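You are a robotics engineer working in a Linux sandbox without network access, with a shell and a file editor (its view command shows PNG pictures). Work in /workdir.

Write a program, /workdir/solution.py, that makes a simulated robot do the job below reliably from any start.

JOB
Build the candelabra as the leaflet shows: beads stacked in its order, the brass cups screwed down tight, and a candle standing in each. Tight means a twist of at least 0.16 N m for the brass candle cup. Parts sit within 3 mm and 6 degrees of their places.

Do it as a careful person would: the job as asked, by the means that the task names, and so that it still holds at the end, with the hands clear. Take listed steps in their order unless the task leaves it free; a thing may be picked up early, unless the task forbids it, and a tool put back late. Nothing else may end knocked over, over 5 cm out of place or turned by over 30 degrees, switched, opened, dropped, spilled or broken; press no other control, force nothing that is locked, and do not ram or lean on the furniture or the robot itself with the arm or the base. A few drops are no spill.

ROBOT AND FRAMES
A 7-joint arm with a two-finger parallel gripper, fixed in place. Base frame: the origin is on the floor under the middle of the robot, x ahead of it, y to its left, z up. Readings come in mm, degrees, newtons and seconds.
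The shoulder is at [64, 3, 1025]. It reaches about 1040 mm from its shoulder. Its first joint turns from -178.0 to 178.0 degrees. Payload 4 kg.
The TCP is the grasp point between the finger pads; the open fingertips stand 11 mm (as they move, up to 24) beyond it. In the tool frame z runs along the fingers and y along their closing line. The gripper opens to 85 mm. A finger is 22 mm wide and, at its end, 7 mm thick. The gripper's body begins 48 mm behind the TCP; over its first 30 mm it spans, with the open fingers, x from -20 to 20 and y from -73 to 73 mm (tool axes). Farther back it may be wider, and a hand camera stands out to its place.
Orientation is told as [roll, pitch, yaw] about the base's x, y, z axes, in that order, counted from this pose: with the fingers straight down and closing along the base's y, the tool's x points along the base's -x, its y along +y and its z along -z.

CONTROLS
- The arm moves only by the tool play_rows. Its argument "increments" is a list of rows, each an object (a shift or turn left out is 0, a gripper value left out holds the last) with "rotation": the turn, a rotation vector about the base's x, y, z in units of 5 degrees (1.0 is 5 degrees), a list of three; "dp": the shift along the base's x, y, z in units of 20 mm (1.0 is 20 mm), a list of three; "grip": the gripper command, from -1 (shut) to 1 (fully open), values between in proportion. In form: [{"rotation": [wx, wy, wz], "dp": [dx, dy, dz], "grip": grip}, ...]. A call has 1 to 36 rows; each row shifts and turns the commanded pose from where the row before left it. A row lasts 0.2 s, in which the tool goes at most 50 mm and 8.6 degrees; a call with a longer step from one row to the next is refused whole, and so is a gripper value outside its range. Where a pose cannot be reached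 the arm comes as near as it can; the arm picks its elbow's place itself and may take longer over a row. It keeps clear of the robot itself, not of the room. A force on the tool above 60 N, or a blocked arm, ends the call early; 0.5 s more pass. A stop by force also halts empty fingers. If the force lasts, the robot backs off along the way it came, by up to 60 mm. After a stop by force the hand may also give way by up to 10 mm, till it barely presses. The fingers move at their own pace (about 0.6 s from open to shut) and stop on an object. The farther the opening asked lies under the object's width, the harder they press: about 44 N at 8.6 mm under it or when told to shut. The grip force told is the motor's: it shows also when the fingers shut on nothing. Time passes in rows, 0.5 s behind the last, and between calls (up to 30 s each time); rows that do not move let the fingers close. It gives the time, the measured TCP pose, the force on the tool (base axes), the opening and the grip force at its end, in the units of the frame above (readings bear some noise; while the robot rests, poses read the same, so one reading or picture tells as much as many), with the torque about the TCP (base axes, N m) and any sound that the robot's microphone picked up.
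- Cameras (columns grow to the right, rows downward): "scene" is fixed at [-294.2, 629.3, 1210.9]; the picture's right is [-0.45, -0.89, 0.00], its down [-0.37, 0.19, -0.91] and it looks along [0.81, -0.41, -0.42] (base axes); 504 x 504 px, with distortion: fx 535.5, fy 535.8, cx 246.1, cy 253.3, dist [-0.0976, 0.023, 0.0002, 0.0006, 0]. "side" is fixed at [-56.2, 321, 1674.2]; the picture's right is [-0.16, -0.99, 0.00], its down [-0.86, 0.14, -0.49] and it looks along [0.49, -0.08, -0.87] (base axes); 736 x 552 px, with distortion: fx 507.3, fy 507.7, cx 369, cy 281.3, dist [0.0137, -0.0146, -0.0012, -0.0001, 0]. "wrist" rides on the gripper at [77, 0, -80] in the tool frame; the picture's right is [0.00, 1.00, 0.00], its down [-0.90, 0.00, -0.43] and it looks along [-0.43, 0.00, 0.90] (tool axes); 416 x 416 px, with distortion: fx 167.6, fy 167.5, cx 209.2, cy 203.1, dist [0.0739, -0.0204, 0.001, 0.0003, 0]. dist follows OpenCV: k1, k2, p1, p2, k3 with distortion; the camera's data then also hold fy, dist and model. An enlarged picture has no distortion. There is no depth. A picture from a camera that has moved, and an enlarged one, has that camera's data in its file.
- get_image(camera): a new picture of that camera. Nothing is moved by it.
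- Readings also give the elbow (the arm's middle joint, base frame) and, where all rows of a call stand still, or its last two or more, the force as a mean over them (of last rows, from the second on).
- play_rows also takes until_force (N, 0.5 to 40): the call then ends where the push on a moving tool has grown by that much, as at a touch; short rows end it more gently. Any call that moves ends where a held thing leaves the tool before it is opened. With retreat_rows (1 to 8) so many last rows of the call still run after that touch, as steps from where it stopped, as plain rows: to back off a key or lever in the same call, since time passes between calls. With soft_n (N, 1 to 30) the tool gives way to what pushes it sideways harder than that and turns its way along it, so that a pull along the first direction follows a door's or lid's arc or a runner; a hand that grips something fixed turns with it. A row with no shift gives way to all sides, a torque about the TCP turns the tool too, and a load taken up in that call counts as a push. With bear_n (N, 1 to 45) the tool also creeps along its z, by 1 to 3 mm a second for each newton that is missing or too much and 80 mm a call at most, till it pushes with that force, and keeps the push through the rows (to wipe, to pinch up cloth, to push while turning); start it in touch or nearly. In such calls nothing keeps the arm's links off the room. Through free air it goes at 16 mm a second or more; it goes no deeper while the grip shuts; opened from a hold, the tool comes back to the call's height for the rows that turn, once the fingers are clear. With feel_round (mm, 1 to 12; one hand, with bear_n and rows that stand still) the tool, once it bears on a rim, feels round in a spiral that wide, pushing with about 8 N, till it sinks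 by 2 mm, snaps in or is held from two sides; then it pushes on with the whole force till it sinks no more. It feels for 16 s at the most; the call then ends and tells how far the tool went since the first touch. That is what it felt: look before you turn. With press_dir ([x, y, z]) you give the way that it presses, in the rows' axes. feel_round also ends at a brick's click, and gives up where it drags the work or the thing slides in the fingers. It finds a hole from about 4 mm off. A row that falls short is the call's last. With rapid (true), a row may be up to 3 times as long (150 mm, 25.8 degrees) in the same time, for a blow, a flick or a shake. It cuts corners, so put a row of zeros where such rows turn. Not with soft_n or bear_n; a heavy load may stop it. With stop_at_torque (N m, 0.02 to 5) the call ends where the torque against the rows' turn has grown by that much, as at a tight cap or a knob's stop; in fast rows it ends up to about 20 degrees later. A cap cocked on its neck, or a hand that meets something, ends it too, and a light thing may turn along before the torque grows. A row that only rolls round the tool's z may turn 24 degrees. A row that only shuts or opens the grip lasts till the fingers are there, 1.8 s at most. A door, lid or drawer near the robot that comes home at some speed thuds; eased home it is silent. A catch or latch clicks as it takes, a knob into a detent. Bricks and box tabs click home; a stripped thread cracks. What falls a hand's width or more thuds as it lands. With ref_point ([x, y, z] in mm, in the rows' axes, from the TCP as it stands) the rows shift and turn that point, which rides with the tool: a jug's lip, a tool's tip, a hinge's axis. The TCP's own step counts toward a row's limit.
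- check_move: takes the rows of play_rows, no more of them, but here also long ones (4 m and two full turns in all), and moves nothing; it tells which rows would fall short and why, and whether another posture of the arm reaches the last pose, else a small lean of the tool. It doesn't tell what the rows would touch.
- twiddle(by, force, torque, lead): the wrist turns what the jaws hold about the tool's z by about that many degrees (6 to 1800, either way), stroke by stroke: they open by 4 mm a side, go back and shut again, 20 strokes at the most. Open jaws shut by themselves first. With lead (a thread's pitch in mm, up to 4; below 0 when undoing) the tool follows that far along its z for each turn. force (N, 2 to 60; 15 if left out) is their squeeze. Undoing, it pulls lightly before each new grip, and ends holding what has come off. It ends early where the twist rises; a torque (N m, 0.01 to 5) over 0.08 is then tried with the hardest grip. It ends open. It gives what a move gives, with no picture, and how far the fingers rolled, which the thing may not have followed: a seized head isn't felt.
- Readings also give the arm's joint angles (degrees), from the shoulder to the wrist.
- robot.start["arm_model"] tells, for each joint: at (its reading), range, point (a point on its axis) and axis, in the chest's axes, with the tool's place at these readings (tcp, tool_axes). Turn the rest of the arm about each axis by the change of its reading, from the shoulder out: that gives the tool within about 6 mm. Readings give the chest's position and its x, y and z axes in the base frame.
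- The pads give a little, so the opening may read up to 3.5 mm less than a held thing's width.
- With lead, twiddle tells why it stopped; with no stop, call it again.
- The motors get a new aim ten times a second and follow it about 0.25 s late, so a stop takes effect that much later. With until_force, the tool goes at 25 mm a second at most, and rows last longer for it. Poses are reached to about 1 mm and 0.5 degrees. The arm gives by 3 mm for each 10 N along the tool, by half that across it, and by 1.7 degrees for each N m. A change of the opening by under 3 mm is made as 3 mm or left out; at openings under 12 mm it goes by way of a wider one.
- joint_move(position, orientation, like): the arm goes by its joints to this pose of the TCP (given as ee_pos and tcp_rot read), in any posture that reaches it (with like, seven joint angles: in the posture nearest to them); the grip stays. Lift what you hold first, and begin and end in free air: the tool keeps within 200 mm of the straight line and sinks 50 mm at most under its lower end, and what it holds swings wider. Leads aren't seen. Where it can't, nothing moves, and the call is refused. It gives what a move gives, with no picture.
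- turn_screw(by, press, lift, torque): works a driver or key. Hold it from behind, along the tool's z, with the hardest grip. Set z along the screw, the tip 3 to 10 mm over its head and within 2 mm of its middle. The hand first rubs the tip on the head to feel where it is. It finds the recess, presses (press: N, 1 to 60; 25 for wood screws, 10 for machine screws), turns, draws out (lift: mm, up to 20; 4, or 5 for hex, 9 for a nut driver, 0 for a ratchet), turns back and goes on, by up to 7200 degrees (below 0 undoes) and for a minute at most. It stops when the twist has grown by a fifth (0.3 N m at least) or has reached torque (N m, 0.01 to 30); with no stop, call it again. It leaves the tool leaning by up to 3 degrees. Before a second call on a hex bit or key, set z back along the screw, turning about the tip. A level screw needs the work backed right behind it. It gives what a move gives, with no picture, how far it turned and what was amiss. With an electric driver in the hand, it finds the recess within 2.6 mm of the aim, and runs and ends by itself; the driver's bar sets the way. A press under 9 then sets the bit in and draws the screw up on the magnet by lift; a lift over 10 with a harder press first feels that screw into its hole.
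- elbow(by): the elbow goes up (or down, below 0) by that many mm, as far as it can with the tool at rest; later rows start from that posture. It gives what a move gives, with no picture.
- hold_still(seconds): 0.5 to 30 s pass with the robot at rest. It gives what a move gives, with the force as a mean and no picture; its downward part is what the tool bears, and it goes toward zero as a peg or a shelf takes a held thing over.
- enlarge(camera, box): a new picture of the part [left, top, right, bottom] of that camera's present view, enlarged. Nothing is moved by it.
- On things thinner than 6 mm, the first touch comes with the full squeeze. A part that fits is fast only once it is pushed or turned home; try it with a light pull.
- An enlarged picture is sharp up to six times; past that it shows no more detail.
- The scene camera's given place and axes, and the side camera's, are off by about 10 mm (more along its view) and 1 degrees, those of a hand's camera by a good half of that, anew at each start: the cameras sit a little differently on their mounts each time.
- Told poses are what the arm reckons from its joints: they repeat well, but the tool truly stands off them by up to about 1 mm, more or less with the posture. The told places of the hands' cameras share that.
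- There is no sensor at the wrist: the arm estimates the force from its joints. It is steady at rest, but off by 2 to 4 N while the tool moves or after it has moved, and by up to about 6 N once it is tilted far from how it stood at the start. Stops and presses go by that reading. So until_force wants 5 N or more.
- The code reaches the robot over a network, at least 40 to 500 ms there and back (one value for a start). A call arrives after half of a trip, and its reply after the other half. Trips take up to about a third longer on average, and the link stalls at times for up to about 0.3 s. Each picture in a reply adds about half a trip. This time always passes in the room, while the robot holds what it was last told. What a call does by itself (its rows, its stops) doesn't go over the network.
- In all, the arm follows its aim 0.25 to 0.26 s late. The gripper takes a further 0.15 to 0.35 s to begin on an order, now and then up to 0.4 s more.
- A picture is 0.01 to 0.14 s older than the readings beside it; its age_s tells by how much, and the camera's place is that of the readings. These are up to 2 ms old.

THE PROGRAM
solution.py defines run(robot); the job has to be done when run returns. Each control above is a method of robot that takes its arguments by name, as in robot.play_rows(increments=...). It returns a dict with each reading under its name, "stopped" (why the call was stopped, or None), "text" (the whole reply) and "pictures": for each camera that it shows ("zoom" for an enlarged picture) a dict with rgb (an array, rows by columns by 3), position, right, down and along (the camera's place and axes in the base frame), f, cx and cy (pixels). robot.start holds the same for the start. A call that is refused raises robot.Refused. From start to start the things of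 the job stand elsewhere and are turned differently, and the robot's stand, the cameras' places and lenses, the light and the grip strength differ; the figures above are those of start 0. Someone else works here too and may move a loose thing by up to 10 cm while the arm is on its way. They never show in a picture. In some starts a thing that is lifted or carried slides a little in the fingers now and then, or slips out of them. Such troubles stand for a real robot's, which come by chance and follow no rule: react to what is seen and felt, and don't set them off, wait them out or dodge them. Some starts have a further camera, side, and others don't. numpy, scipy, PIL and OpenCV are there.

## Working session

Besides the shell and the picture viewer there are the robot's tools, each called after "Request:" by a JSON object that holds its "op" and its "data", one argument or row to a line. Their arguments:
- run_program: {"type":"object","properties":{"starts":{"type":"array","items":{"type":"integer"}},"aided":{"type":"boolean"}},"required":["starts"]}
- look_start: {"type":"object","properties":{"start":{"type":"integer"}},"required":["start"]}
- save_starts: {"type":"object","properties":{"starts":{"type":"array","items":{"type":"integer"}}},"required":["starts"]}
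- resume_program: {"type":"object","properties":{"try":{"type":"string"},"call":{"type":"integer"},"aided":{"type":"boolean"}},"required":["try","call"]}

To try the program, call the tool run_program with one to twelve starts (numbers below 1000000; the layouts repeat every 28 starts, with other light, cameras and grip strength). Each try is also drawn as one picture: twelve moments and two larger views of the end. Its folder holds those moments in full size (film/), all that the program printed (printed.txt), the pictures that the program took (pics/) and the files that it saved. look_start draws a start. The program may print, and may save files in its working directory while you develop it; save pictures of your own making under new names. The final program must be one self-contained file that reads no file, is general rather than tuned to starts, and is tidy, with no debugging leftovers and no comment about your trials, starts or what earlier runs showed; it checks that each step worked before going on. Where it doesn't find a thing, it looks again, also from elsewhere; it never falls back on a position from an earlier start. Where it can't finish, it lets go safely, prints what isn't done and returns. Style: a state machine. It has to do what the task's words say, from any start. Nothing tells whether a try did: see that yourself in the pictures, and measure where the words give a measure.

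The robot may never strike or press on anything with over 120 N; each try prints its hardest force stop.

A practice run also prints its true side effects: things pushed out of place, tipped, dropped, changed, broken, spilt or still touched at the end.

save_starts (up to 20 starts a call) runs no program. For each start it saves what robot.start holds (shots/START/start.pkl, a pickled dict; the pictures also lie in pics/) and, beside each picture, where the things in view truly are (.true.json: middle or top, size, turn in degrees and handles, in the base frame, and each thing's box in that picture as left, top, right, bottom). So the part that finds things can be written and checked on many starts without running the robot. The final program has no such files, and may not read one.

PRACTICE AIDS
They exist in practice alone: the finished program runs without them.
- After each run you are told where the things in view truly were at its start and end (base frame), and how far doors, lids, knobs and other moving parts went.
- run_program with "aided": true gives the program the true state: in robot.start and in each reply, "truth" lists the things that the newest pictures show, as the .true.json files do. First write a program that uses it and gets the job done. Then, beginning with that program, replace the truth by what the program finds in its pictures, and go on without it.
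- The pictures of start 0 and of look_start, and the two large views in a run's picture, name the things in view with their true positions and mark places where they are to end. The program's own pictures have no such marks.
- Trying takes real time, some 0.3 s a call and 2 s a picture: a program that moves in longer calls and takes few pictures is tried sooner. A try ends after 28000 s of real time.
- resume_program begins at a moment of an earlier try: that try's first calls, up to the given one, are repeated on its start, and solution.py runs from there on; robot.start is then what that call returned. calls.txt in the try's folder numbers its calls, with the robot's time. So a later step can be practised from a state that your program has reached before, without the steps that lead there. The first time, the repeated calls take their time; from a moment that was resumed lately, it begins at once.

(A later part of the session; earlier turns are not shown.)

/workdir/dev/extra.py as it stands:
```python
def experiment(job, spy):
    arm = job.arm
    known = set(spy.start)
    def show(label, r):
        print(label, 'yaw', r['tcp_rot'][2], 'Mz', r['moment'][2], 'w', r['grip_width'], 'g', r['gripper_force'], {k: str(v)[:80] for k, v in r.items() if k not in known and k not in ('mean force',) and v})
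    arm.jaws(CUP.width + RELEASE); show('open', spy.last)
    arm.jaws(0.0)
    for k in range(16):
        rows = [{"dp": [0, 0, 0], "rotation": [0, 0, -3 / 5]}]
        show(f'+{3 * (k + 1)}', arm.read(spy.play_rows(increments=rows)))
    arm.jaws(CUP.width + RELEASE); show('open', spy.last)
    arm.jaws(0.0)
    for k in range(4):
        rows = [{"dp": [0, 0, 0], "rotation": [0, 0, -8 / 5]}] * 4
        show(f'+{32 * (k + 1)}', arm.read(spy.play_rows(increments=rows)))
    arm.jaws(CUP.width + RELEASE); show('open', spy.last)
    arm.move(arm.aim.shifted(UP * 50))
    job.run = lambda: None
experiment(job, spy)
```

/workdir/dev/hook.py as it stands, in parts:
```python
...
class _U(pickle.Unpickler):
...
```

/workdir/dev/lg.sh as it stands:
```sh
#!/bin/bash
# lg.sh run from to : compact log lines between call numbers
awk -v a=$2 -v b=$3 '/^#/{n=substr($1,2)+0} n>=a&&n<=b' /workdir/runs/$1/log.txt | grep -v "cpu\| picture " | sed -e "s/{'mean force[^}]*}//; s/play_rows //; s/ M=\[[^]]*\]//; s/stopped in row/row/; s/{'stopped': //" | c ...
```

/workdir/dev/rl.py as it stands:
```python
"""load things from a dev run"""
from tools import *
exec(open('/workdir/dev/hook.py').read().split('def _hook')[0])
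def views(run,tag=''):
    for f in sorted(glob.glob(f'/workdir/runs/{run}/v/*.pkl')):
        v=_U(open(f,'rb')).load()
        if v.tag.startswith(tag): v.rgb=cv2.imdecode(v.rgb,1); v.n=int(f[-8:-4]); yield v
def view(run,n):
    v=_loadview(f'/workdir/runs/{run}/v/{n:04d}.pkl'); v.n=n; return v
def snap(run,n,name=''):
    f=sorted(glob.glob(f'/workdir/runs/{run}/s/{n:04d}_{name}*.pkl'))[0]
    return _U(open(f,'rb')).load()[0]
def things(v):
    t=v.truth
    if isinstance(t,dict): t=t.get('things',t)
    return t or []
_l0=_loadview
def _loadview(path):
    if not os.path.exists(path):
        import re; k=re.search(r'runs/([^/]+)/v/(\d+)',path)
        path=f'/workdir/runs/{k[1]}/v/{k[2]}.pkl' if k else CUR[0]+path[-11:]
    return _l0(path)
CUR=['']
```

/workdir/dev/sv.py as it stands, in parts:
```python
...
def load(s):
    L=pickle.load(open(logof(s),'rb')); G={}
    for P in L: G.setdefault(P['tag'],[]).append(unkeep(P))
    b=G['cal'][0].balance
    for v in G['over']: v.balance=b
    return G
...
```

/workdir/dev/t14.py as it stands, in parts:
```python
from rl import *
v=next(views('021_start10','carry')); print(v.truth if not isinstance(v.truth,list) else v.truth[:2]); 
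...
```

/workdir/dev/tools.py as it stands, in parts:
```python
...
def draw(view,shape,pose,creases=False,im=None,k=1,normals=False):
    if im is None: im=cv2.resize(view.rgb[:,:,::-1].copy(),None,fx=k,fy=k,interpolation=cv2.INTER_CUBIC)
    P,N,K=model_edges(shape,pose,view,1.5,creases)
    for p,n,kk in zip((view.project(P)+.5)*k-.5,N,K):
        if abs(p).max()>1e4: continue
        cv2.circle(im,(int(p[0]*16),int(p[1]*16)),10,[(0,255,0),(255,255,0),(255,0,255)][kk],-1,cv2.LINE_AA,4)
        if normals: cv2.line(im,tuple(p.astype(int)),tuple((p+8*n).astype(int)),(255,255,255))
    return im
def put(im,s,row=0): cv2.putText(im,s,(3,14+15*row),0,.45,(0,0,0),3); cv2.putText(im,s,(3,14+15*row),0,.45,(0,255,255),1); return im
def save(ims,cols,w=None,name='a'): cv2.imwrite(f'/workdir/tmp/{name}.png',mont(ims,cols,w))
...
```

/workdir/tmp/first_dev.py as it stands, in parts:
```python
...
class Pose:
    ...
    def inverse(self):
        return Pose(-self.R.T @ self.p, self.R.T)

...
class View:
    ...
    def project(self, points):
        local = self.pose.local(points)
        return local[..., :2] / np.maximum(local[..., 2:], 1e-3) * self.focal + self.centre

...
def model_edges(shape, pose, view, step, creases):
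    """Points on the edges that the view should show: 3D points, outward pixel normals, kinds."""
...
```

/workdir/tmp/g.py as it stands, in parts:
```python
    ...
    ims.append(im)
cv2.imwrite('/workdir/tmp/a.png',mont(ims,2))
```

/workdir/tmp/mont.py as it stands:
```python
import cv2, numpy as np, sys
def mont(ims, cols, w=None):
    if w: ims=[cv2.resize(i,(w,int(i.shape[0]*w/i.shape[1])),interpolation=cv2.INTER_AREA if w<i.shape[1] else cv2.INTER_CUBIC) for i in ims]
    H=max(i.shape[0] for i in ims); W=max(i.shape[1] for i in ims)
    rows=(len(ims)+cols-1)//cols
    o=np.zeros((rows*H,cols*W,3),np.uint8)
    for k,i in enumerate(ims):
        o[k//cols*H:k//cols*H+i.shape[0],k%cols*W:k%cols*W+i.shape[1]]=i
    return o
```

```bash
cd /workdir; grep -h -o "'[a-z ]*': '[^']*\(thud\|crack\|click\|sound\)[^']*'" runs/021*/log.txt | sort | uniq -c; grep -i -l "thud\|crack\|sound\|heard" runs/*/log.txt runs/*/printed.txt | head; grep -h -i "thud\|crack\|sound\|heard" runs/021*/log.txt | cut -c1-400 | head -5; cat runs/024_start0/log.txt | cut -c1-250 | tail -12
```

```text
      2 'heard': 'thud'
runs/021_start18/log.txt
runs/021_start19/log.txt
#260 play_rows 20 t=497.1 p=[140.1, 443.1, 957.9] r=[1.2, -0.2, -71.3] F=[0.3, 0.5, -1.7] M=[0.06, 0.06, -0.09] w=0.0 g=26.5 q=[66, 25, -22, 93, 11, 63, 18] {'stopped': 'stopped in row 5: the held thing left the tool; the commanded pose is ', 'heard': 'thud'} 
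#461 play_rows 1 t=841.0 p=[607.1, 524.1, 885.1] r=[9.3, 26.9, -175.6] F=[-1.1, -1.3, -1.4] M=[0.14, -0.05, 0.0] w=40.3 g=0.0 q=[66, 69, 52, 34, -24, 73, -42] {'mean force': [-1.13, -1.29, -1.72], 'heard': 'thud'} 
#382 play_rows 1 t=773.9 p=[517.2, 376.5, 881.6] r=[0.0, -0.3, -83.2] F=[-0.8, -1.6, 2.1] M=[0.14, 0.21, 0.64] w=28.8 g=44.6 q=[31, 48, -18, 66, 15, 68, 48]  
#383 play_rows 1 t=774.7 p=[517.2, 376.0, 881.7] r=[-0.2, -0.3, -86.1] F=[-1.1, -2.3, 3.5] M=[0.2, 0.36, 0.56] w=28.8 g=44.1 q=[31, 48, -18, 66, 14, 68, 45]  
#384 play_rows 1 t=775.6 p=[517.1, 376.6, 881.3] r=[0.0, -0.4, -89.5] F=[-0.9, -1.1, 3.0] M=[0.11, 0.29, 0.31] w=28.8 g=43.7 q=[31, 48, -17, 66, 14, 68, 42]  
#385 play_rows 1 t=776.5 p=[517.0, 375.9, 881.3] r=[-0.2, -0.3, -92.3] F=[-2.1, -1.2, 3.3] M=[0.07, 0.38, 0.44] w=28.3 g=43.8 q=[32, 48, -16, 66, 13, 68, 40]  
#386 play_rows 1 t=778.5 p=[517.1, 375.9, 881.3] r=[-0.2, -0.3, -92.3] F=[1.0, -0.8, 0.6] M=[-0.02, 0.37, 0.17] w=39.9 g=0.0 q=[32, 48, -16, 66, 13, 68, 40] {'mean force': [0.68, -0.95, 0.56]} 
#387 play_rows 1 t=779.8 p=[517.0, 375.9, 881.4] r=[-0.2, -0.3, -92.3] F=[1.9, -0.6, 0.4] M=[0.12, 0.77, -0.07] w=28.3 g=43.8 q=[32, 48, -16, 66, 13, 68, 40] {'mean force': [0.9, -1.18, 0.86]} 
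#388 play_rows 4 t=781.3 p=[516.2, 375.8, 881.1] r=[-0.1, -0.4, -124.0] F=[-1.9, -1.0, 4.0] M=[-0.02, 0.39, 0.67] w=28.8 g=43.3 q=[35, 47, -9, 66, 7, 68, 12]  
#389 play_rows 4 t=782.7 p=[515.4, 376.4, 881.4] r=[0.0, -0.2, -156.4] F=[-3.6, -0.5, 4.1] M=[0.07, 0.26, 0.53] w=28.8 g=43.6 q=[39, 46, -1, 67, 1, 67, -16]  
#390 play_rows 4 t=784.2 p=[519.8, 376.7, 881.6] r=[0.0, 0.0, 172.1] F=[4.2, 2.2, 1.7] M=[-0.08, 0.31, 0.74] w=28.8 g=43.3 q=[42, 46, 6, 67, -5, 67, -44]  
#391 play_rows 4 t=785.6 p=[517.9, 376.6, 881.7] r=[-0.1, -0.1, 139.4] F=[-0.8, 1.5, 3.7] M=[-0.11, -0.02, 0.58] w=28.8 g=44.0 q=[46, 46, 14, 68, -11, 67, -73]  
#392 play_rows 1 t=786.9 p=[518.0, 376.0, 880.4] r=[-0.1, -0.1, 138.9] F=[0.5, 0.2, 0.3] M=[-0.02, 0.16, 0.1] w=39.9 g=0.1 q=[46, 46, 14, 68, -11, 67, -73] {'mean force': [0.28, 0.97, 1.81]} 
#393 play_rows 3 t=788.1 p=[517.6, 376.2, 931.0] r=[-0.2, -0.1, 138.9] F=[1.0, 0.0, -0.3] M=[0.08, 0.22, 0.12] w=39.9 g=0.0 q=[46, 44, 14, 63, -10, 74, -74]  
```

```bash
cd /workdir; dev/lg.sh 021_start19 385 475 215
```

```text
  . stock candle 1.0 57.07 [472.65 277.05 801.7 ] [ 0.01 -0.02  1.  ]
  . stock cup 0.68 41.05 [449.95 363.37 765.53] [-0.03  0.01  1.  ]
--- pick cup on the short rod (call 385, t 714.4)
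  . grasp 6.11 40.0 [ 0.   -8.23 14.8 ] 7.0
#386 elbow 0 t=723.6 p=[370.5, 360.1, 859.4] r=[28.9, 25.9, -130.6] F=[-0.1, 0.4, -1.8] w=85.1 g=0.1 q=[81, 34, 12, 117, 62, 34, -82] {'out of reach, approached as fa': 'row 1'} {'by': 250}
#387 12 t=726.6 p=[414.4, 385.5, 815.9] r=[0.3, 41.8, 148.3] F=[-0.1, -1.3, -2.1] w=45.1 g=0.1 q=[82, 52, 21, 90, 31, 52, -122]  
  . confirm 0.34 [450.   363.33 765.35] [ 0.05 -0.05 -0.18  0.26 -0.31  0.  ]
#389 1 t=727.6 p=[414.3, 385.0, 816.0] r=[-0.7, 41.9, 147.6] F=[-1.2, -0.3, -2.4] w=45.1 g=0.0 q=[83, 52, 22, 91, 32, 52, -123]  
#390 13 t=730.9 p=[442.4, 367.6, 779.3] r=[-0.7, 42.0, 147.6] F=[0.4, -0.5, -1.6] w=45.1 g=0.0 q=[80, 56, 23, 92, 33, 45, -124]  {'until_force': 9.0}
#391 1 t=732.6 p=[442.3, 367.4, 779.3] r=[-0.6, 42.0, 147.6] F=[1.2, -0.7, -1.6] w=28.8 g=19.5 q=[80, 56, 23, 92, 33, 45, -124]  
#392 3 t=733.8 p=[442.0, 367.3, 814.4] r=[-0.6, 41.9, 147.6] F=[0.5, -0.3, -3.3] w=28.8 g=20.0 q=[80, 52, 23, 92, 33, 48, -121]  
--- carry cup on the short rod (call 392, t 733.8)
#393 30 t=740.7 p=[613.5, 514.6, 907.9] r=[-9.0, 32.4, -95.9] F=[0.8, 0.3, -0.1] w=28.8 g=19.5 q=[20, 66, -41, 38, 7, 67, 51]  
  . held 31.12 0.75 [ 0.45 -0.18  0.41 -0.18 -2.94 -0.14] 49.25 0.85 [-1.13 -0.2   0.38 -0.19 -8.61 -0.21]
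  . base [-0.74  0.56 -0.1   0.04  0.03  0.26]
#396 2 t=742.5 p=[611.5, 512.9, 903.7] r=[-10.3, 40.2, -98.1] F=[-1.4, 1.9, -0.8] w=28.8 g=19.8 q=[13, 66, -46, 50, 4, 55, 55]  
  . held 44.1 0.86 [-0.5  -0.3   0.01 -0.26  0.58 -0.3 ] 51.92 0.89 [-1.23 -0.34  0.75 -0.17  0.41 -0.41]
  . base [-0.66  0.64  0.32  0.04  0.03  0.25]
--- mount cup on the short rod (call 398, t 742.5)
#399 2 t=744.2 p=[608.7, 510.7, 886.8] r=[-10.8, 39.6, -98.4] F=[-0.2, 1.3, 0.1] w=28.8 g=19.7 q=[13, 67, -45, 51, 4, 54, 55]  
#400 1 t=745.0 p=[610.0, 510.8, 888.1] r=[-10.8, 39.6, -98.4] F=[-0.5, 2.5, -0.8] w=28.8 g=19.9 q=[13, 67, -45, 50, 4, 54, 55]  
#401 9 t=747.3 p=[610.0, 511.1, 885.0] r=[-10.8, 40.1, -98.7] F=[0.5, 0.8, 2.0] w=28.8 g=20.3 q=[13, 67, -46, 51, 4, 53, 55] 'row 8: the force on the tool changed by as much as was aske'} {'until_force': 6.0}
  . entered -1.18
!!! it stopped -1.2 mm into its way in
--- recover cup on the short rod (call 401, t 747.3)
#402 2 t=748.3 p=[614.2, 515.5, 924.4] r=[-10.8, 39.4, -98.7] F=[-0.4, 2.3, -2.0] w=28.8 g=20.1 q=[15, 65, -45, 46, 3, 59, 53]  
--- carry cup on the short rod (call 402, t 748.3)
#403 1 t=749.5 p=[611.8, 512.7, 903.8] r=[-10.9, 39.8, -98.6] F=[-0.2, 1.1, -2.0] w=28.8 g=20.1 q=[14, 66, -45, 49, 3, 56, 54]  
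  . held 53.72 0.87 [ 0.21  0.17  0.11  0.16 -0.01  0.17] 54.01 0.88 [0.22 0.17 0.17 0.16 0.13 0.18]
  . base [-0.67  0.7   0.22  0.04  0.02  0.28]
--- mount cup on the short rod (call 405, t 749.5)
#406 2 t=751.1 p=[609.4, 510.9, 887.2] r=[-10.4, 39.8, -98.3] F=[-1.0, 0.7, -0.5] w=28.8 g=19.7 q=[13, 67, -45, 51, 3, 53, 55]  
#407 1 t=751.9 p=[611.0, 511.8, 888.6] r=[-10.4, 39.7, -98.2] F=[-0.5, 0.4, -1.9] w=28.8 g=19.8 q=[13, 67, -45, 50, 3, 54, 55]  
#408 9 t=754.4 p=[610.2, 511.4, 884.9] r=[-10.2, 40.2, -98.1] F=[0.1, 0.7, 0.7] w=28.8 g=19.9 q=[13, 67, -45, 52, 3, 52, 56] 'row 9: the force on the tool changed by as much as was aske'} {'until_force': 6.0}
  . entered -1.27
!!! it stopped -1.3 mm into its way in
--- recover cup on the short rod (call 408, t 754.4)
#409 2 t=755.4 p=[615.0, 515.9, 923.8] r=[-10.3, 40.0, -98.1] F=[-1.2, 0.1, -2.1] w=28.8 g=19.7 q=[15, 65, -45, 46, 3, 58, 54]  
--- carry cup on the short rod (call 409, t 755.4)
#410 1 t=756.5 p=[612.3, 512.8, 903.7] r=[-10.4, 39.8, -98.3] F=[0.6, 1.0, -1.7] w=28.8 g=19.4 q=[14, 66, -45, 49, 3, 55, 55]  
  . held 51.66 0.84 [-0.23 -0.    0.04  0.01  0.16  0.  ] 53.56 0.84 [-0.55  0.01  0.37  0.01  0.11  0.01]
  . base [-0.81  0.6   0.4   0.04  0.03  0.27]
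--- mount cup on the short rod (call 412, t 756.5)
#413 2 t=758.1 p=[609.3, 509.7, 887.3] r=[-10.5, 39.6, -98.4] F=[-0.2, 1.2, 0.5] w=28.8 g=19.4 q=[13, 66, -45, 51, 3, 53, 56]  
#414 1 t=759.0 p=[610.5, 509.7, 887.2] r=[-10.4, 39.7, -98.3] F=[0.4, 1.3, 0.4] w=28.8 g=19.3 q=[13, 66, -45, 51, 3, 54, 56]  
#415 9 t=761.6 p=[610.1, 508.9, 883.3] r=[-10.3, 39.7, -98.2] F=[0.6, 1.2, 1.2] w=28.3 g=19.7 q=[13, 67, -45, 51, 3, 53, 56] 'row 9: the force on the tool changed by as much as was aske'} {'until_force': 6.0}
  . entered 0.19
!!! it stopped 0.2 mm into its way in
--- recover cup on the short rod (call 415, t 761.6)
#416 2 t=762.7 p=[613.3, 517.2, 923.1] r=[-10.8, 39.8, -98.2] F=[-0.6, 2.4, -3.8] w=28.3 g=20.2 q=[15, 65, -45, 46, 3, 59, 54]  
--- carry cup on the short rod (call 416, t 762.7)
--- set_aside cup on the short rod (call 416, t 762.7)
--- carry cup on the short rod (call 416, t 762.7)
#417 19 t=767.6 p=[206.8, 526.4, 796.6] r=[-0.6, 47.7, -15.4] F=[-0.1, 0.3, -2.1] w=28.3 g=20.0 q=[27, 77, -59, 71, 12, 64, 99]  
  . held 8.82 0.3 [ 0.38 -0.07  0.07 -0.08 -0.64 -0.08] 44.41 0.77 [-0.46  0.05  2.99  0.06  1.64  0.06]
--- set_down cup on the short rod (call 418, t 767.6)
#419 1 t=768.8 p=[208.7, 525.5, 784.8] r=[-0.3, 46.3, -15.2] F=[-0.3, -0.2, 0.0] w=28.3 g=19.7 q=[27, 77, -58, 72, 13, 63, 99]  
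#420 6 t=770.6 p=[208.5, 525.4, 779.4] r=[-0.2, 46.5, -15.2] F=[0.9, -0.7, 3.2] w=28.3 g=20.0 q=[28, 78, -58, 72, 14, 63, 100]  {'until_force': 6.0}
--- let_go cup on the short rod (call 420, t 770.6)
#421 1 t=772.2 p=[208.4, 525.4, 779.4] r=[-0.3, 46.4, -15.2] F=[0.5, 0.2, -0.1] w=40.0 g=0.0 q=[28, 77, -58, 72, 14, 63, 100]  
#422 3 t=773.5 p=[208.9, 525.2, 828.2] r=[-0.2, 46.3, -15.2] F=[-0.4, -0.4, -1.7] w=40.0 g=0.1 q=[27, 73, -59, 72, 12, 66, 97]  
--- recover cup on the short rod (call 422, t 773.5)
--- look cup on the short rod (call 422, t 773.5)
#423 elbow 0 t=776.1 p=[208.6, 525.4, 828.0] r=[-0.2, 46.4, -15.2] F=[0.9, -0.6, -0.6] w=40.0 g=0.1 q=[44, 59, -16, 73, -31, 71, 127] {'out of reach, approached as fa': 'row 1'} {'by': 250}
#424 2 t=777.9 p=[277.4, 508.6, 856.9] r=[-0.2, 37.9, -14.4] F=[-0.3, 0.1, -1.5] w=84.8 g=0.0 q=[43, 56, -12, 66, -25, 77, 124]  
#426 5 t=780.0 p=[206.0, 526.9, 888.8] r=[-0.1, -0.1, -14.7] F=[-1.2, -0.7, -1.2] w=84.8 g=0.1 q=[77, 40, 4, 78, -3, 62, 93]  
  . stock cup 0.46 13.44 [203.7  528.4  767.01] [-0.41  0.03  0.91]
--- pick cup on the short rod (call 427, t 780.0)
  . grasp 5.68 40.0 [ 0.   -6.94 13.27] 7.0
#428 4 t=784.7 p=[218.6, 528.3, 828.2] r=[-0.1, 15.9, -3.8] F=[-0.2, -0.4, 0.0] w=45.1 g=0.0 q=[62, 49, -6, 75, -12, 62, 117]  
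  . confirm 0.91 [203.64 528.54 766.24] [-0.05  0.14 -0.77  1.12  2.47  0.  ]
#430 1 t=785.8 p=[220.0, 526.7, 827.1] r=[0.9, 18.6, -4.0] F=[0.4, 0.7, -1.0] w=44.8 g=0.0 q=[60, 50, -7, 76, -14, 62, 119]  
#431 13 t=789.0 p=[204.7, 527.7, 781.3] r=[0.8, 18.6, -4.0] F=[-0.1, 0.3, 0.0] w=44.8 g=0.1 q=[60, 53, -8, 78, -14, 56, 119]  {'until_force': 9.0}
#432 1 t=790.2 p=[204.6, 527.7, 781.2] r=[0.8, 18.6, -4.0] F=[-0.2, 0.4, 0.0] w=28.8 g=20.1 q=[60, 53, -8, 78, -14, 55, 119]  
#433 3 t=791.4 p=[204.4, 527.1, 815.8] r=[0.9, 18.5, -4.0] F=[-0.5, 0.9, -3.0] w=28.8 g=19.9 q=[60, 50, -8, 78, -13, 59, 117]  
--- carry cup on the short rod (call 433, t 791.4)
#434 22 t=797.1 p=[612.4, 516.2, 905.2] r=[-8.9, 32.1, -96.0] F=[0.2, 0.7, -1.3] w=28.8 g=19.9 q=[33, 62, 6, 39, -39, 71, 67]  
  . held 18.33 0.45 [ 0.31  0.17  0.05  0.17 -0.92  0.14] 31.68 0.6 [ 5.41  0.24  1.17  0.16 19.99  0.11]
  . base [-0.08  2.05  0.03  0.08  0.06  0.88]
--- set_aside cup on the short rod (call 436, t 797.1)
--- carry cup on the short rod (call 436, t 797.1)
#437 16 t=801.9 p=[200.2, 522.7, 800.0] r=[0.4, 20.0, -75.0] F=[-0.8, 0.3, -2.0] w=28.8 g=19.7 q=[68, 40, -1, 105, -31, 22, 64]  
  . held 27.4 0.47 [-0.22 -0.05 -0.04 -0.08  0.18 -0.03] 26.09 0.56 [ 1.55 -0.09 -2.34 -0.09 -3.99 -0.05]
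--- set_down cup on the short rod (call 438, t 801.9)
#439 1 t=803.1 p=[199.1, 522.2, 784.8] r=[0.4, 19.9, -75.0] F=[-0.3, 0.6, -1.2] w=28.8 g=19.7 q=[67, 42, -2, 105, -32, 19, 65]  
#440 6 t=805.0 p=[198.8, 521.5, 781.3] r=[0.4, 19.9, -75.0] F=[0.5, 0.3, 0.5] w=28.8 g=20.1 q=[67, 42, -3, 106, -32, 18, 65] 'row 6: the force on the tool changed by as much as was aske'} {'until_force': 6.0}
--- let_go cup on the short rod (call 440, t 805.0)
#441 1 t=806.2 p=[198.8, 521.8, 781.2] r=[-0.1, 20.1, -74.8] F=[1.4, 0.3, 0.2] w=39.5 g=0.0 q=[66, 42, -3, 105, -32, 19, 66]  
#442 2 t=807.4 p=[198.9, 521.5, 827.7] r=[-0.1, 20.1, -74.8] F=[0.2, 0.4, -2.3] w=39.5 g=0.1 q=[68, 37, 0, 104, -29, 26, 62]  
--- recover cup on the short rod (call 442, t 807.4)
--- look cup on the short rod (call 442, t 807.4)
#443 7 t=809.6 p=[239.3, 458.3, 857.1] r=[-0.2, 37.8, -59.3] F=[0.0, 1.4, -1.0] w=85.1 g=0.2 q=[26, 40, -31, 113, -42, 26, 110]  
#445 5 t=811.8 p=[202.2, 521.5, 888.0] r=[0.0, 0.2, -59.7] F=[-0.4, -0.3, 0.4] w=85.1 g=0.0 q=[85, 40, 18, 81, -13, 62, 56]  
  . stock cup 0.64 33.94 [196.85 528.86 765.57] [-0.02  0.01  1.  ]
--- pick cup on the short rod (call 446, t 811.8)
  . grasp 6.41 30.0 [ 0.   -5.4  14.35] 7.0
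#447 6 t=817.3 p=[217.0, 510.1, 822.3] r=[0.3, 28.3, -42.5] F=[-0.7, 1.5, -0.9] w=45.1 g=0.1 q=[52, 43, -8, 97, -36, 40, 108]  
  . confirm 1.0 [196.84 528.89 765.55] [-0.01  0.03 -0.02  0.67  0.41  0.  ]
#449 1 t=818.3 p=[218.8, 508.2, 821.4] r=[0.5, 29.4, -42.4] F=[-0.4, 0.5, 0.2] w=45.1 g=0.2 q=[50, 43, -9, 98, -37, 40, 110]  
#450 13 t=821.5 p=[201.2, 525.6, 780.1] r=[0.4, 29.4, -42.3] F=[-0.9, 0.4, 0.0] w=45.1 g=0.1 q=[52, 49, -11, 97, -38, 34, 111]  {'until_force': 9.0}
#451 1 t=823.3 p=[201.2, 525.4, 780.4] r=[0.4, 29.4, -42.4] F=[-0.1, 0.4, 0.6] w=28.3 g=19.9 q=[52, 48, -11, 97, -38, 34, 111]  
#452 3 t=824.5 p=[201.5, 525.2, 815.7] r=[0.4, 29.4, -42.3] F=[0.7, 0.1, -1.3] w=28.3 g=19.9 q=[53, 44, -10, 96, -37, 38, 107]  
--- carry cup on the short rod (call 452, t 824.5)
#453 17 t=829.6 p=[611.9, 521.1, 906.9] r=[-5.7, 20.6, -108.1] F=[0.0, -0.3, -1.7] w=28.3 g=20.1 q=[41, 62, 17, 34, -33, 74, 45]  
  . held 23.44 0.56 [ 0.08  0.39  0.05  0.42 -0.35  0.24] 37.14 0.81 [-1.96  0.45  0.59  0.52 -4.73  0.3 ]
  . base [0.12 1.92 0.27 0.03 0.03 0.91]
--- mount cup on the short rod (call 455, t 829.6)
#456 2 t=832.1 p=[611.6, 519.1, 891.1] r=[-5.0, 25.3, -108.3] F=[1.0, 1.1, -2.3] w=28.3 g=20.2 q=[41, 58, 14, 47, -36, 62, 52]  
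#457 1 t=832.9 p=[611.9, 519.8, 891.3] r=[-5.5, 25.2, -108.0] F=[1.0, -0.5, -1.8] w=28.3 g=19.6 q=[40, 58, 14, 46, -36, 63, 52]  
#458 9 t=835.5 p=[611.5, 519.5, 885.5] r=[-5.5, 25.2, -108.0] F=[-0.8, 1.4, 1.0] w=28.3 g=20.0 q=[40, 59, 14, 46, -36, 62, 52] 'row 9: the force on the tool changed by as much as was aske'} {'until_force': 6.0}
  . entered 1.76
--- screw cup on the short rod (call 458, t 835.5)
#459 1 t=836.3 p=[611.5, 519.5, 885.5] r=[-5.5, 25.2, -108.0] F=[-0.7, 1.2, 0.6] w=28.3 g=20.0 q=[40, 59, 14, 46, -36, 62, 52]  
#460 10 t=839.7 p=[607.0, 524.0, 885.3] r=[9.3, 27.0, -175.7] F=[-0.6, -1.3, -2.0] w=28.3 g=19.3 q=[66, 69, 52, 34, -24, 73, -42]  {'stop_at_torque': 0.24}
  . twist 75.0 75.0 75.0
#461 1 t=841.0 p=[607.1, 524.1, 885.1] r=[9.3, 26.9, -175.6] F=[-1.1, -1.3, -1.4] w=40.3 g=0.0 q=[66, 69, 52, 34, -24, 73, -42]  
#462 10 t=843.6 p=[610.8, 518.8, 885.1] r=[-4.9, 25.7, -107.8] F=[-1.0, -0.3, -0.8] w=40.3 g=0.1 q=[40, 58, 14, 49, -36, 61, 53]  
#463 1 t=845.0 p=[611.0, 518.4, 884.8] r=[-5.0, 25.7, -107.9] F=[-0.2, -0.2, -0.9] w=0.0 g=15.2 q=[40, 58, 14, 49, -36, 61, 53]  
!!! it isn't on the rod
--- recover cup on the short rod (call 463, t 845.0)
#464 1 t=846.4 p=[611.0, 518.4, 884.8] r=[-5.0, 25.7, -107.9] F=[-0.2, -0.3, -0.9] w=40.0 g=0.1 q=[40, 58, 14, 49, -36, 61, 53]  
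#465 2 t=847.7 p=[614.9, 522.8, 927.7] r=[-5.2, 25.3, -108.1] F=[-1.7, 0.1, 0.6] w=40.0 g=0.0 q=[40, 58, 14, 41, -34, 68, 48]  
--- look cup on the short rod (call 465, t 847.7)
--- search cup on the short rod (call 465, t 847.7)
#466 10 t=850.5 p=[205.4, 559.7, 1008.9] r=[0.3, 0.2, -104.6] F=[-0.1, 1.3, -0.3] w=85.1 g=0.0 q=[86, 40, 23, 58, -14, 85, 9]  
#468 5 t=855.1 p=[72.4, 481.7, 969.9] r=[28.8, 26.0, -97.9] F=[0.0, 1.1, -0.5] w=85.1 g=0.1 q=[90, 27, -30, 104, 59, 66, -75]  
#470 7 t=858.8 p=[242.0, 674.8, 1045.3] r=[0.1, 22.1, -134.6] F=[-1.1, -0.7, -1.4] w=85.1 g=0.0 q=[70, 46, -30, 46, 37, 76, -47]  
#473 6 t=861.2 p=[193.9, 439.9, 1044.9] r=[0.0, 22.2, -134.6] F=[-0.2, 0.8, -1.2] w=85.1 g=0.0 q=[51, 12, -36, 100, 26, 55, -53]  
```

View /workdir/runs/021_start19/film.png

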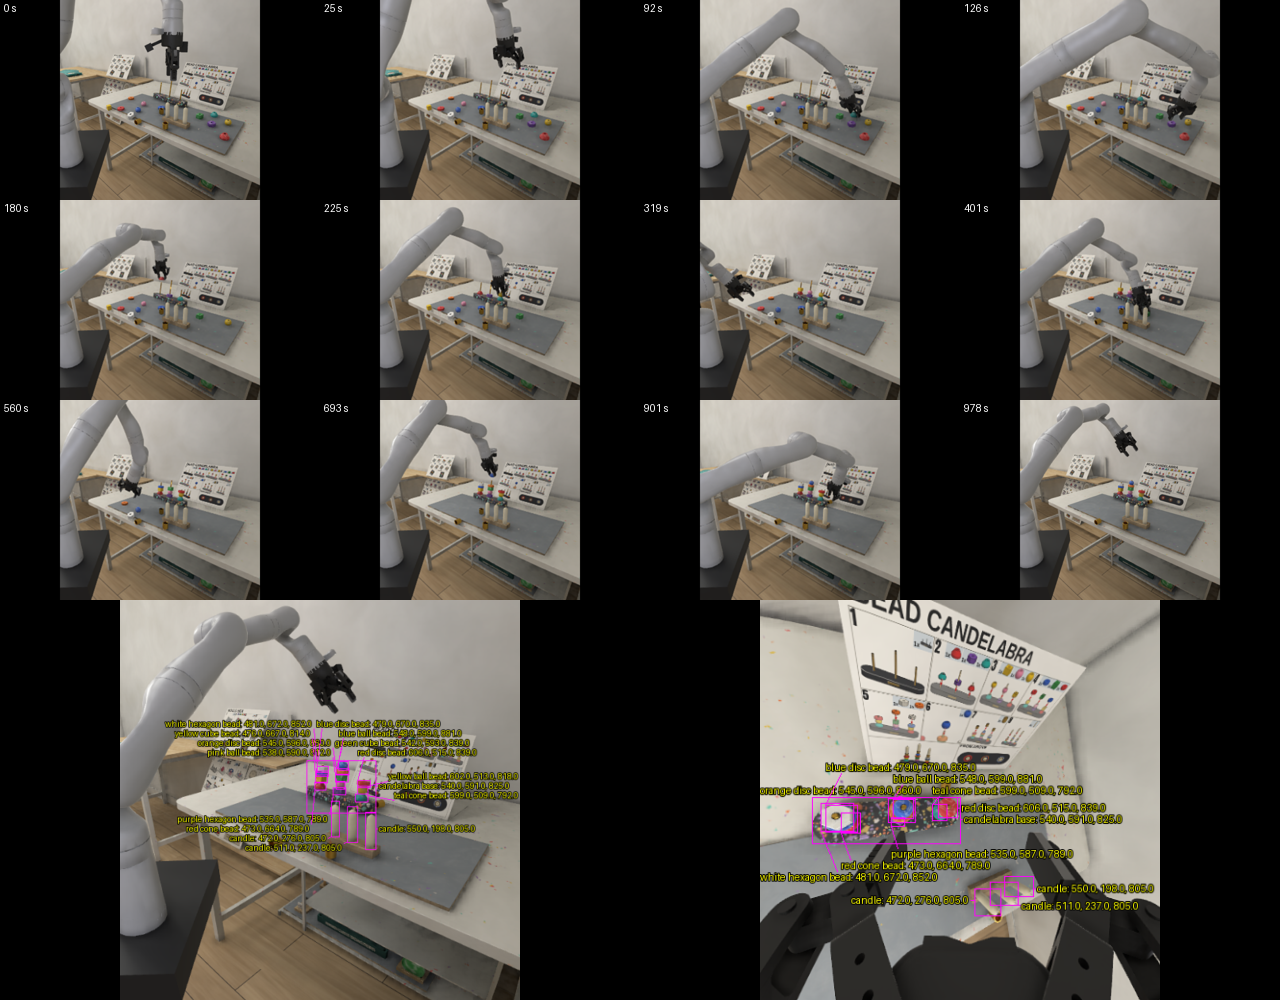

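```bash
cd /workdir; rm dev/extra.py; cat dev/tools.py | head -60; cat > dev/t20.py <<'EOF'
from rl import *
import sys
run=sys.argv[1]; ns=list(map(int,sys.argv[2:]))
ims=[]
import glob
snaps=sorted(glob.glob(f'/workdir/runs/{run}/s/*.pkl'))
for n in ns:
    v=view(run,n)
    # the snapshot that follows
    f=[s for s in snaps if int(s.split('/')[-1][:4])>=n][0]
    job=_U(open(f,'rb')).load()[0]
    im=v.rgb.copy()
    if job.hold is not None and job.part is not None and v.tag.startswith('carry'):
        im=draw(im,v,job.part.shape,v.tool@job.hold.inverse()) if 0 else im
        pts,_,_=model_edges(job.part.shape,v.tool@job.hold.inverse(),v,2.0,False)
        for p in v.project(pts): cv2.circle(im,tuple(np.int32(np.round(p*16))),12,(0,255,0),-1,cv2.LINE_AA,4)
    cv2.putText(im,f'{n} {v.tag}',(4,14),0,0.45,(255,0,0),1)
    ims.append(cv2.resize(im,(416,416)))
while len(ims)%3: ims.append(ims[0]*0)
cv2.imwrite('/workdir/tmp/a.png',np.vstack([np.hstack(ims[i:i+3]) for i in range(0,len(ims),3)])[...,::-1])
EOF
cd dev; sed -i 's/^from rl import \*/from rl import *\nfrom rl import _U/' t20.py; python t20.py 021_start19 388 394 397 411 426 429 435 454 455
```

```text
import sys,glob,pickle,time,json,os
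sys.path.insert(0,'/workdir/tmp')
from mont import mont
for _f in sorted(glob.glob('/workdir/src/*.py')): exec(compile(open(_f).read(),_f,'exec'))
np.set_printoptions(precision=2,suppress=True,linewidth=200)
def draw(view,shape,pose,creases=False,im=None,k=1,normals=False):
    if im is None: im=cv2.resize(view.rgb[:,:,::-1].copy(),None,fx=k,fy=k,interpolation=cv2.INTER_CUBIC)
    P,N,K=model_edges(shape,pose,view,1.5,creases)
    for p,n,kk in zip((view.project(P)+.5)*k-.5,N,K):
        if abs(p).max()>1e4: continue
        cv2.circle(im,(int(p[0]*16),int(p[1]*16)),10,[(0,255,0),(255,255,0),(255,0,255)][kk],-1,cv2.LINE_AA,4)
        if normals: cv2.line(im,tuple(p.astype(int)),tuple((p+8*n).astype(int)),(255,255,255))
    return im
def put(im,s,row=0): cv2.putText(im,s,(3,14+15*row),0,.45,(0,0,0),3); cv2.putText(im,s,(3,14+15*row),0,.45,(0,255,255),1); return im
def save(ims,cols,w=None,name='a'): cv2.imwrite(f'/workdir/tmp/{name}.png',mont(ims,cols,w))
def hmount(h): return Pose(h[:3],turn(np.radians(h[3:])))Traceback (most recent call last):
  File "/workdir/dev/t20.py", line 9, in <module>
    v=view(run,n)
  File "/workdir/dev/rl.py", line 9, in view
    v=_loadview(f'/workdir/runs/{run}/v/{n:04d}.pkl'); v.n=n; return v
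  File "/workdir/dev/rl.py", line 22, in _loadview
    return _l0(path)
  File "<string>", line 22, in _loadview
FileNotFoundError: [Errno 2] No such file or directory: '/workdir/runs/021_start19/v/0426.pkl'
```

```bash
cd /workdir/dev; grep -n "picture" ../runs/021_start19/log.txt | awk -F'#' '{split($2,a," "); if (a[1]>380 && a[1]<470) printf "%s %s; ", a[1], a[3]}'; python t20.py 021_start19 388 394 397 411 425 429 435 454 455
```

```text
381 check; 383 look; 385 look; 388 pick; 394 carry; 395 carry; 397 carry; 398 carry; 404 carry; 405 carry; 411 carry; 412 carry; 418 carry; 425 look; 427 look; 429 pick; 435 carry; 436 carry; 438 carry; 444 look; 446 look; 448 pick; 454 carry; 455 carry; 467 search; 469 search; 
```

View /workdir/tmp/a.png

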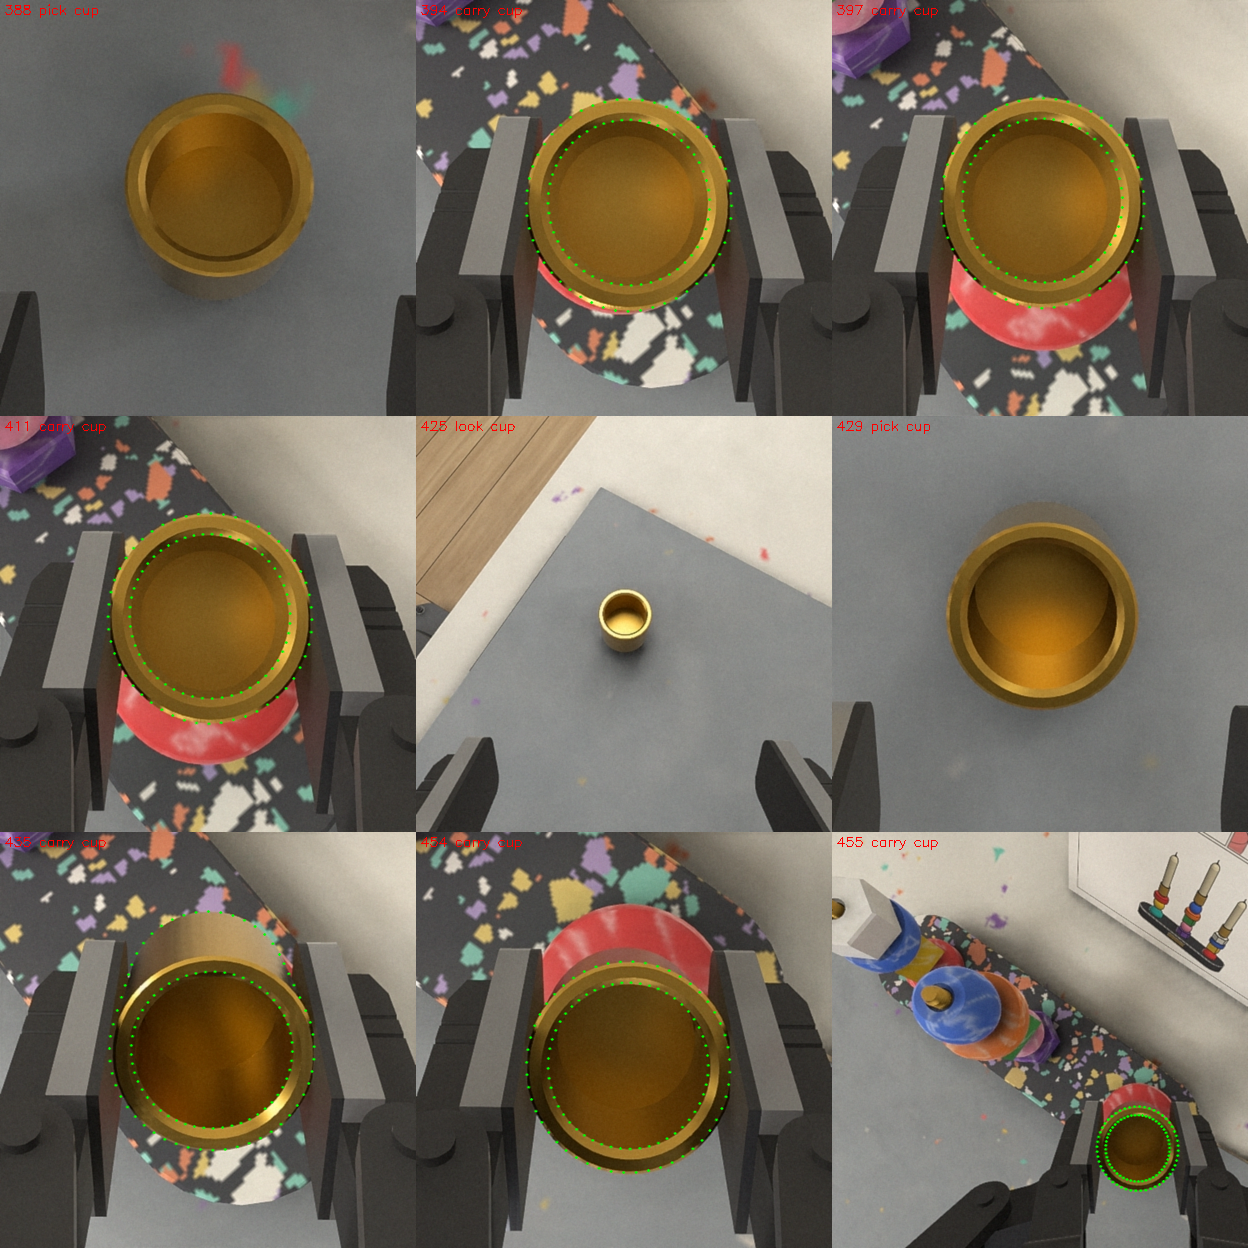

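```bash
cd /workdir/dev; cat > t21.py <<'EOF'
from rl import *
from rl import _U
ims=[]
for s in (0,1,3,5,6,10,14,18,24):
    run=f'021_start{s}'
    L=[l.split() for l in open(f'../runs/{run}/log.txt') if ' picture ' in l and 'cup' in l]
    pk=[int(l[0][1:]) for l in L if l[2]=='pick']; ca=[int(l[0][1:]) for l in L if l[2]=='carry']
    for n in (pk[-1],[c for c in ca if c>pk[-1]][0]):
        v=view(run,n); ims.append(put(cv2.resize(v.rgb[:,:,::-1],(260,260),interpolation=cv2.INTER_AREA),f'{s}:{n}'))
save(ims,6)
EOF
python t21.py
```

```text
(no output)
```

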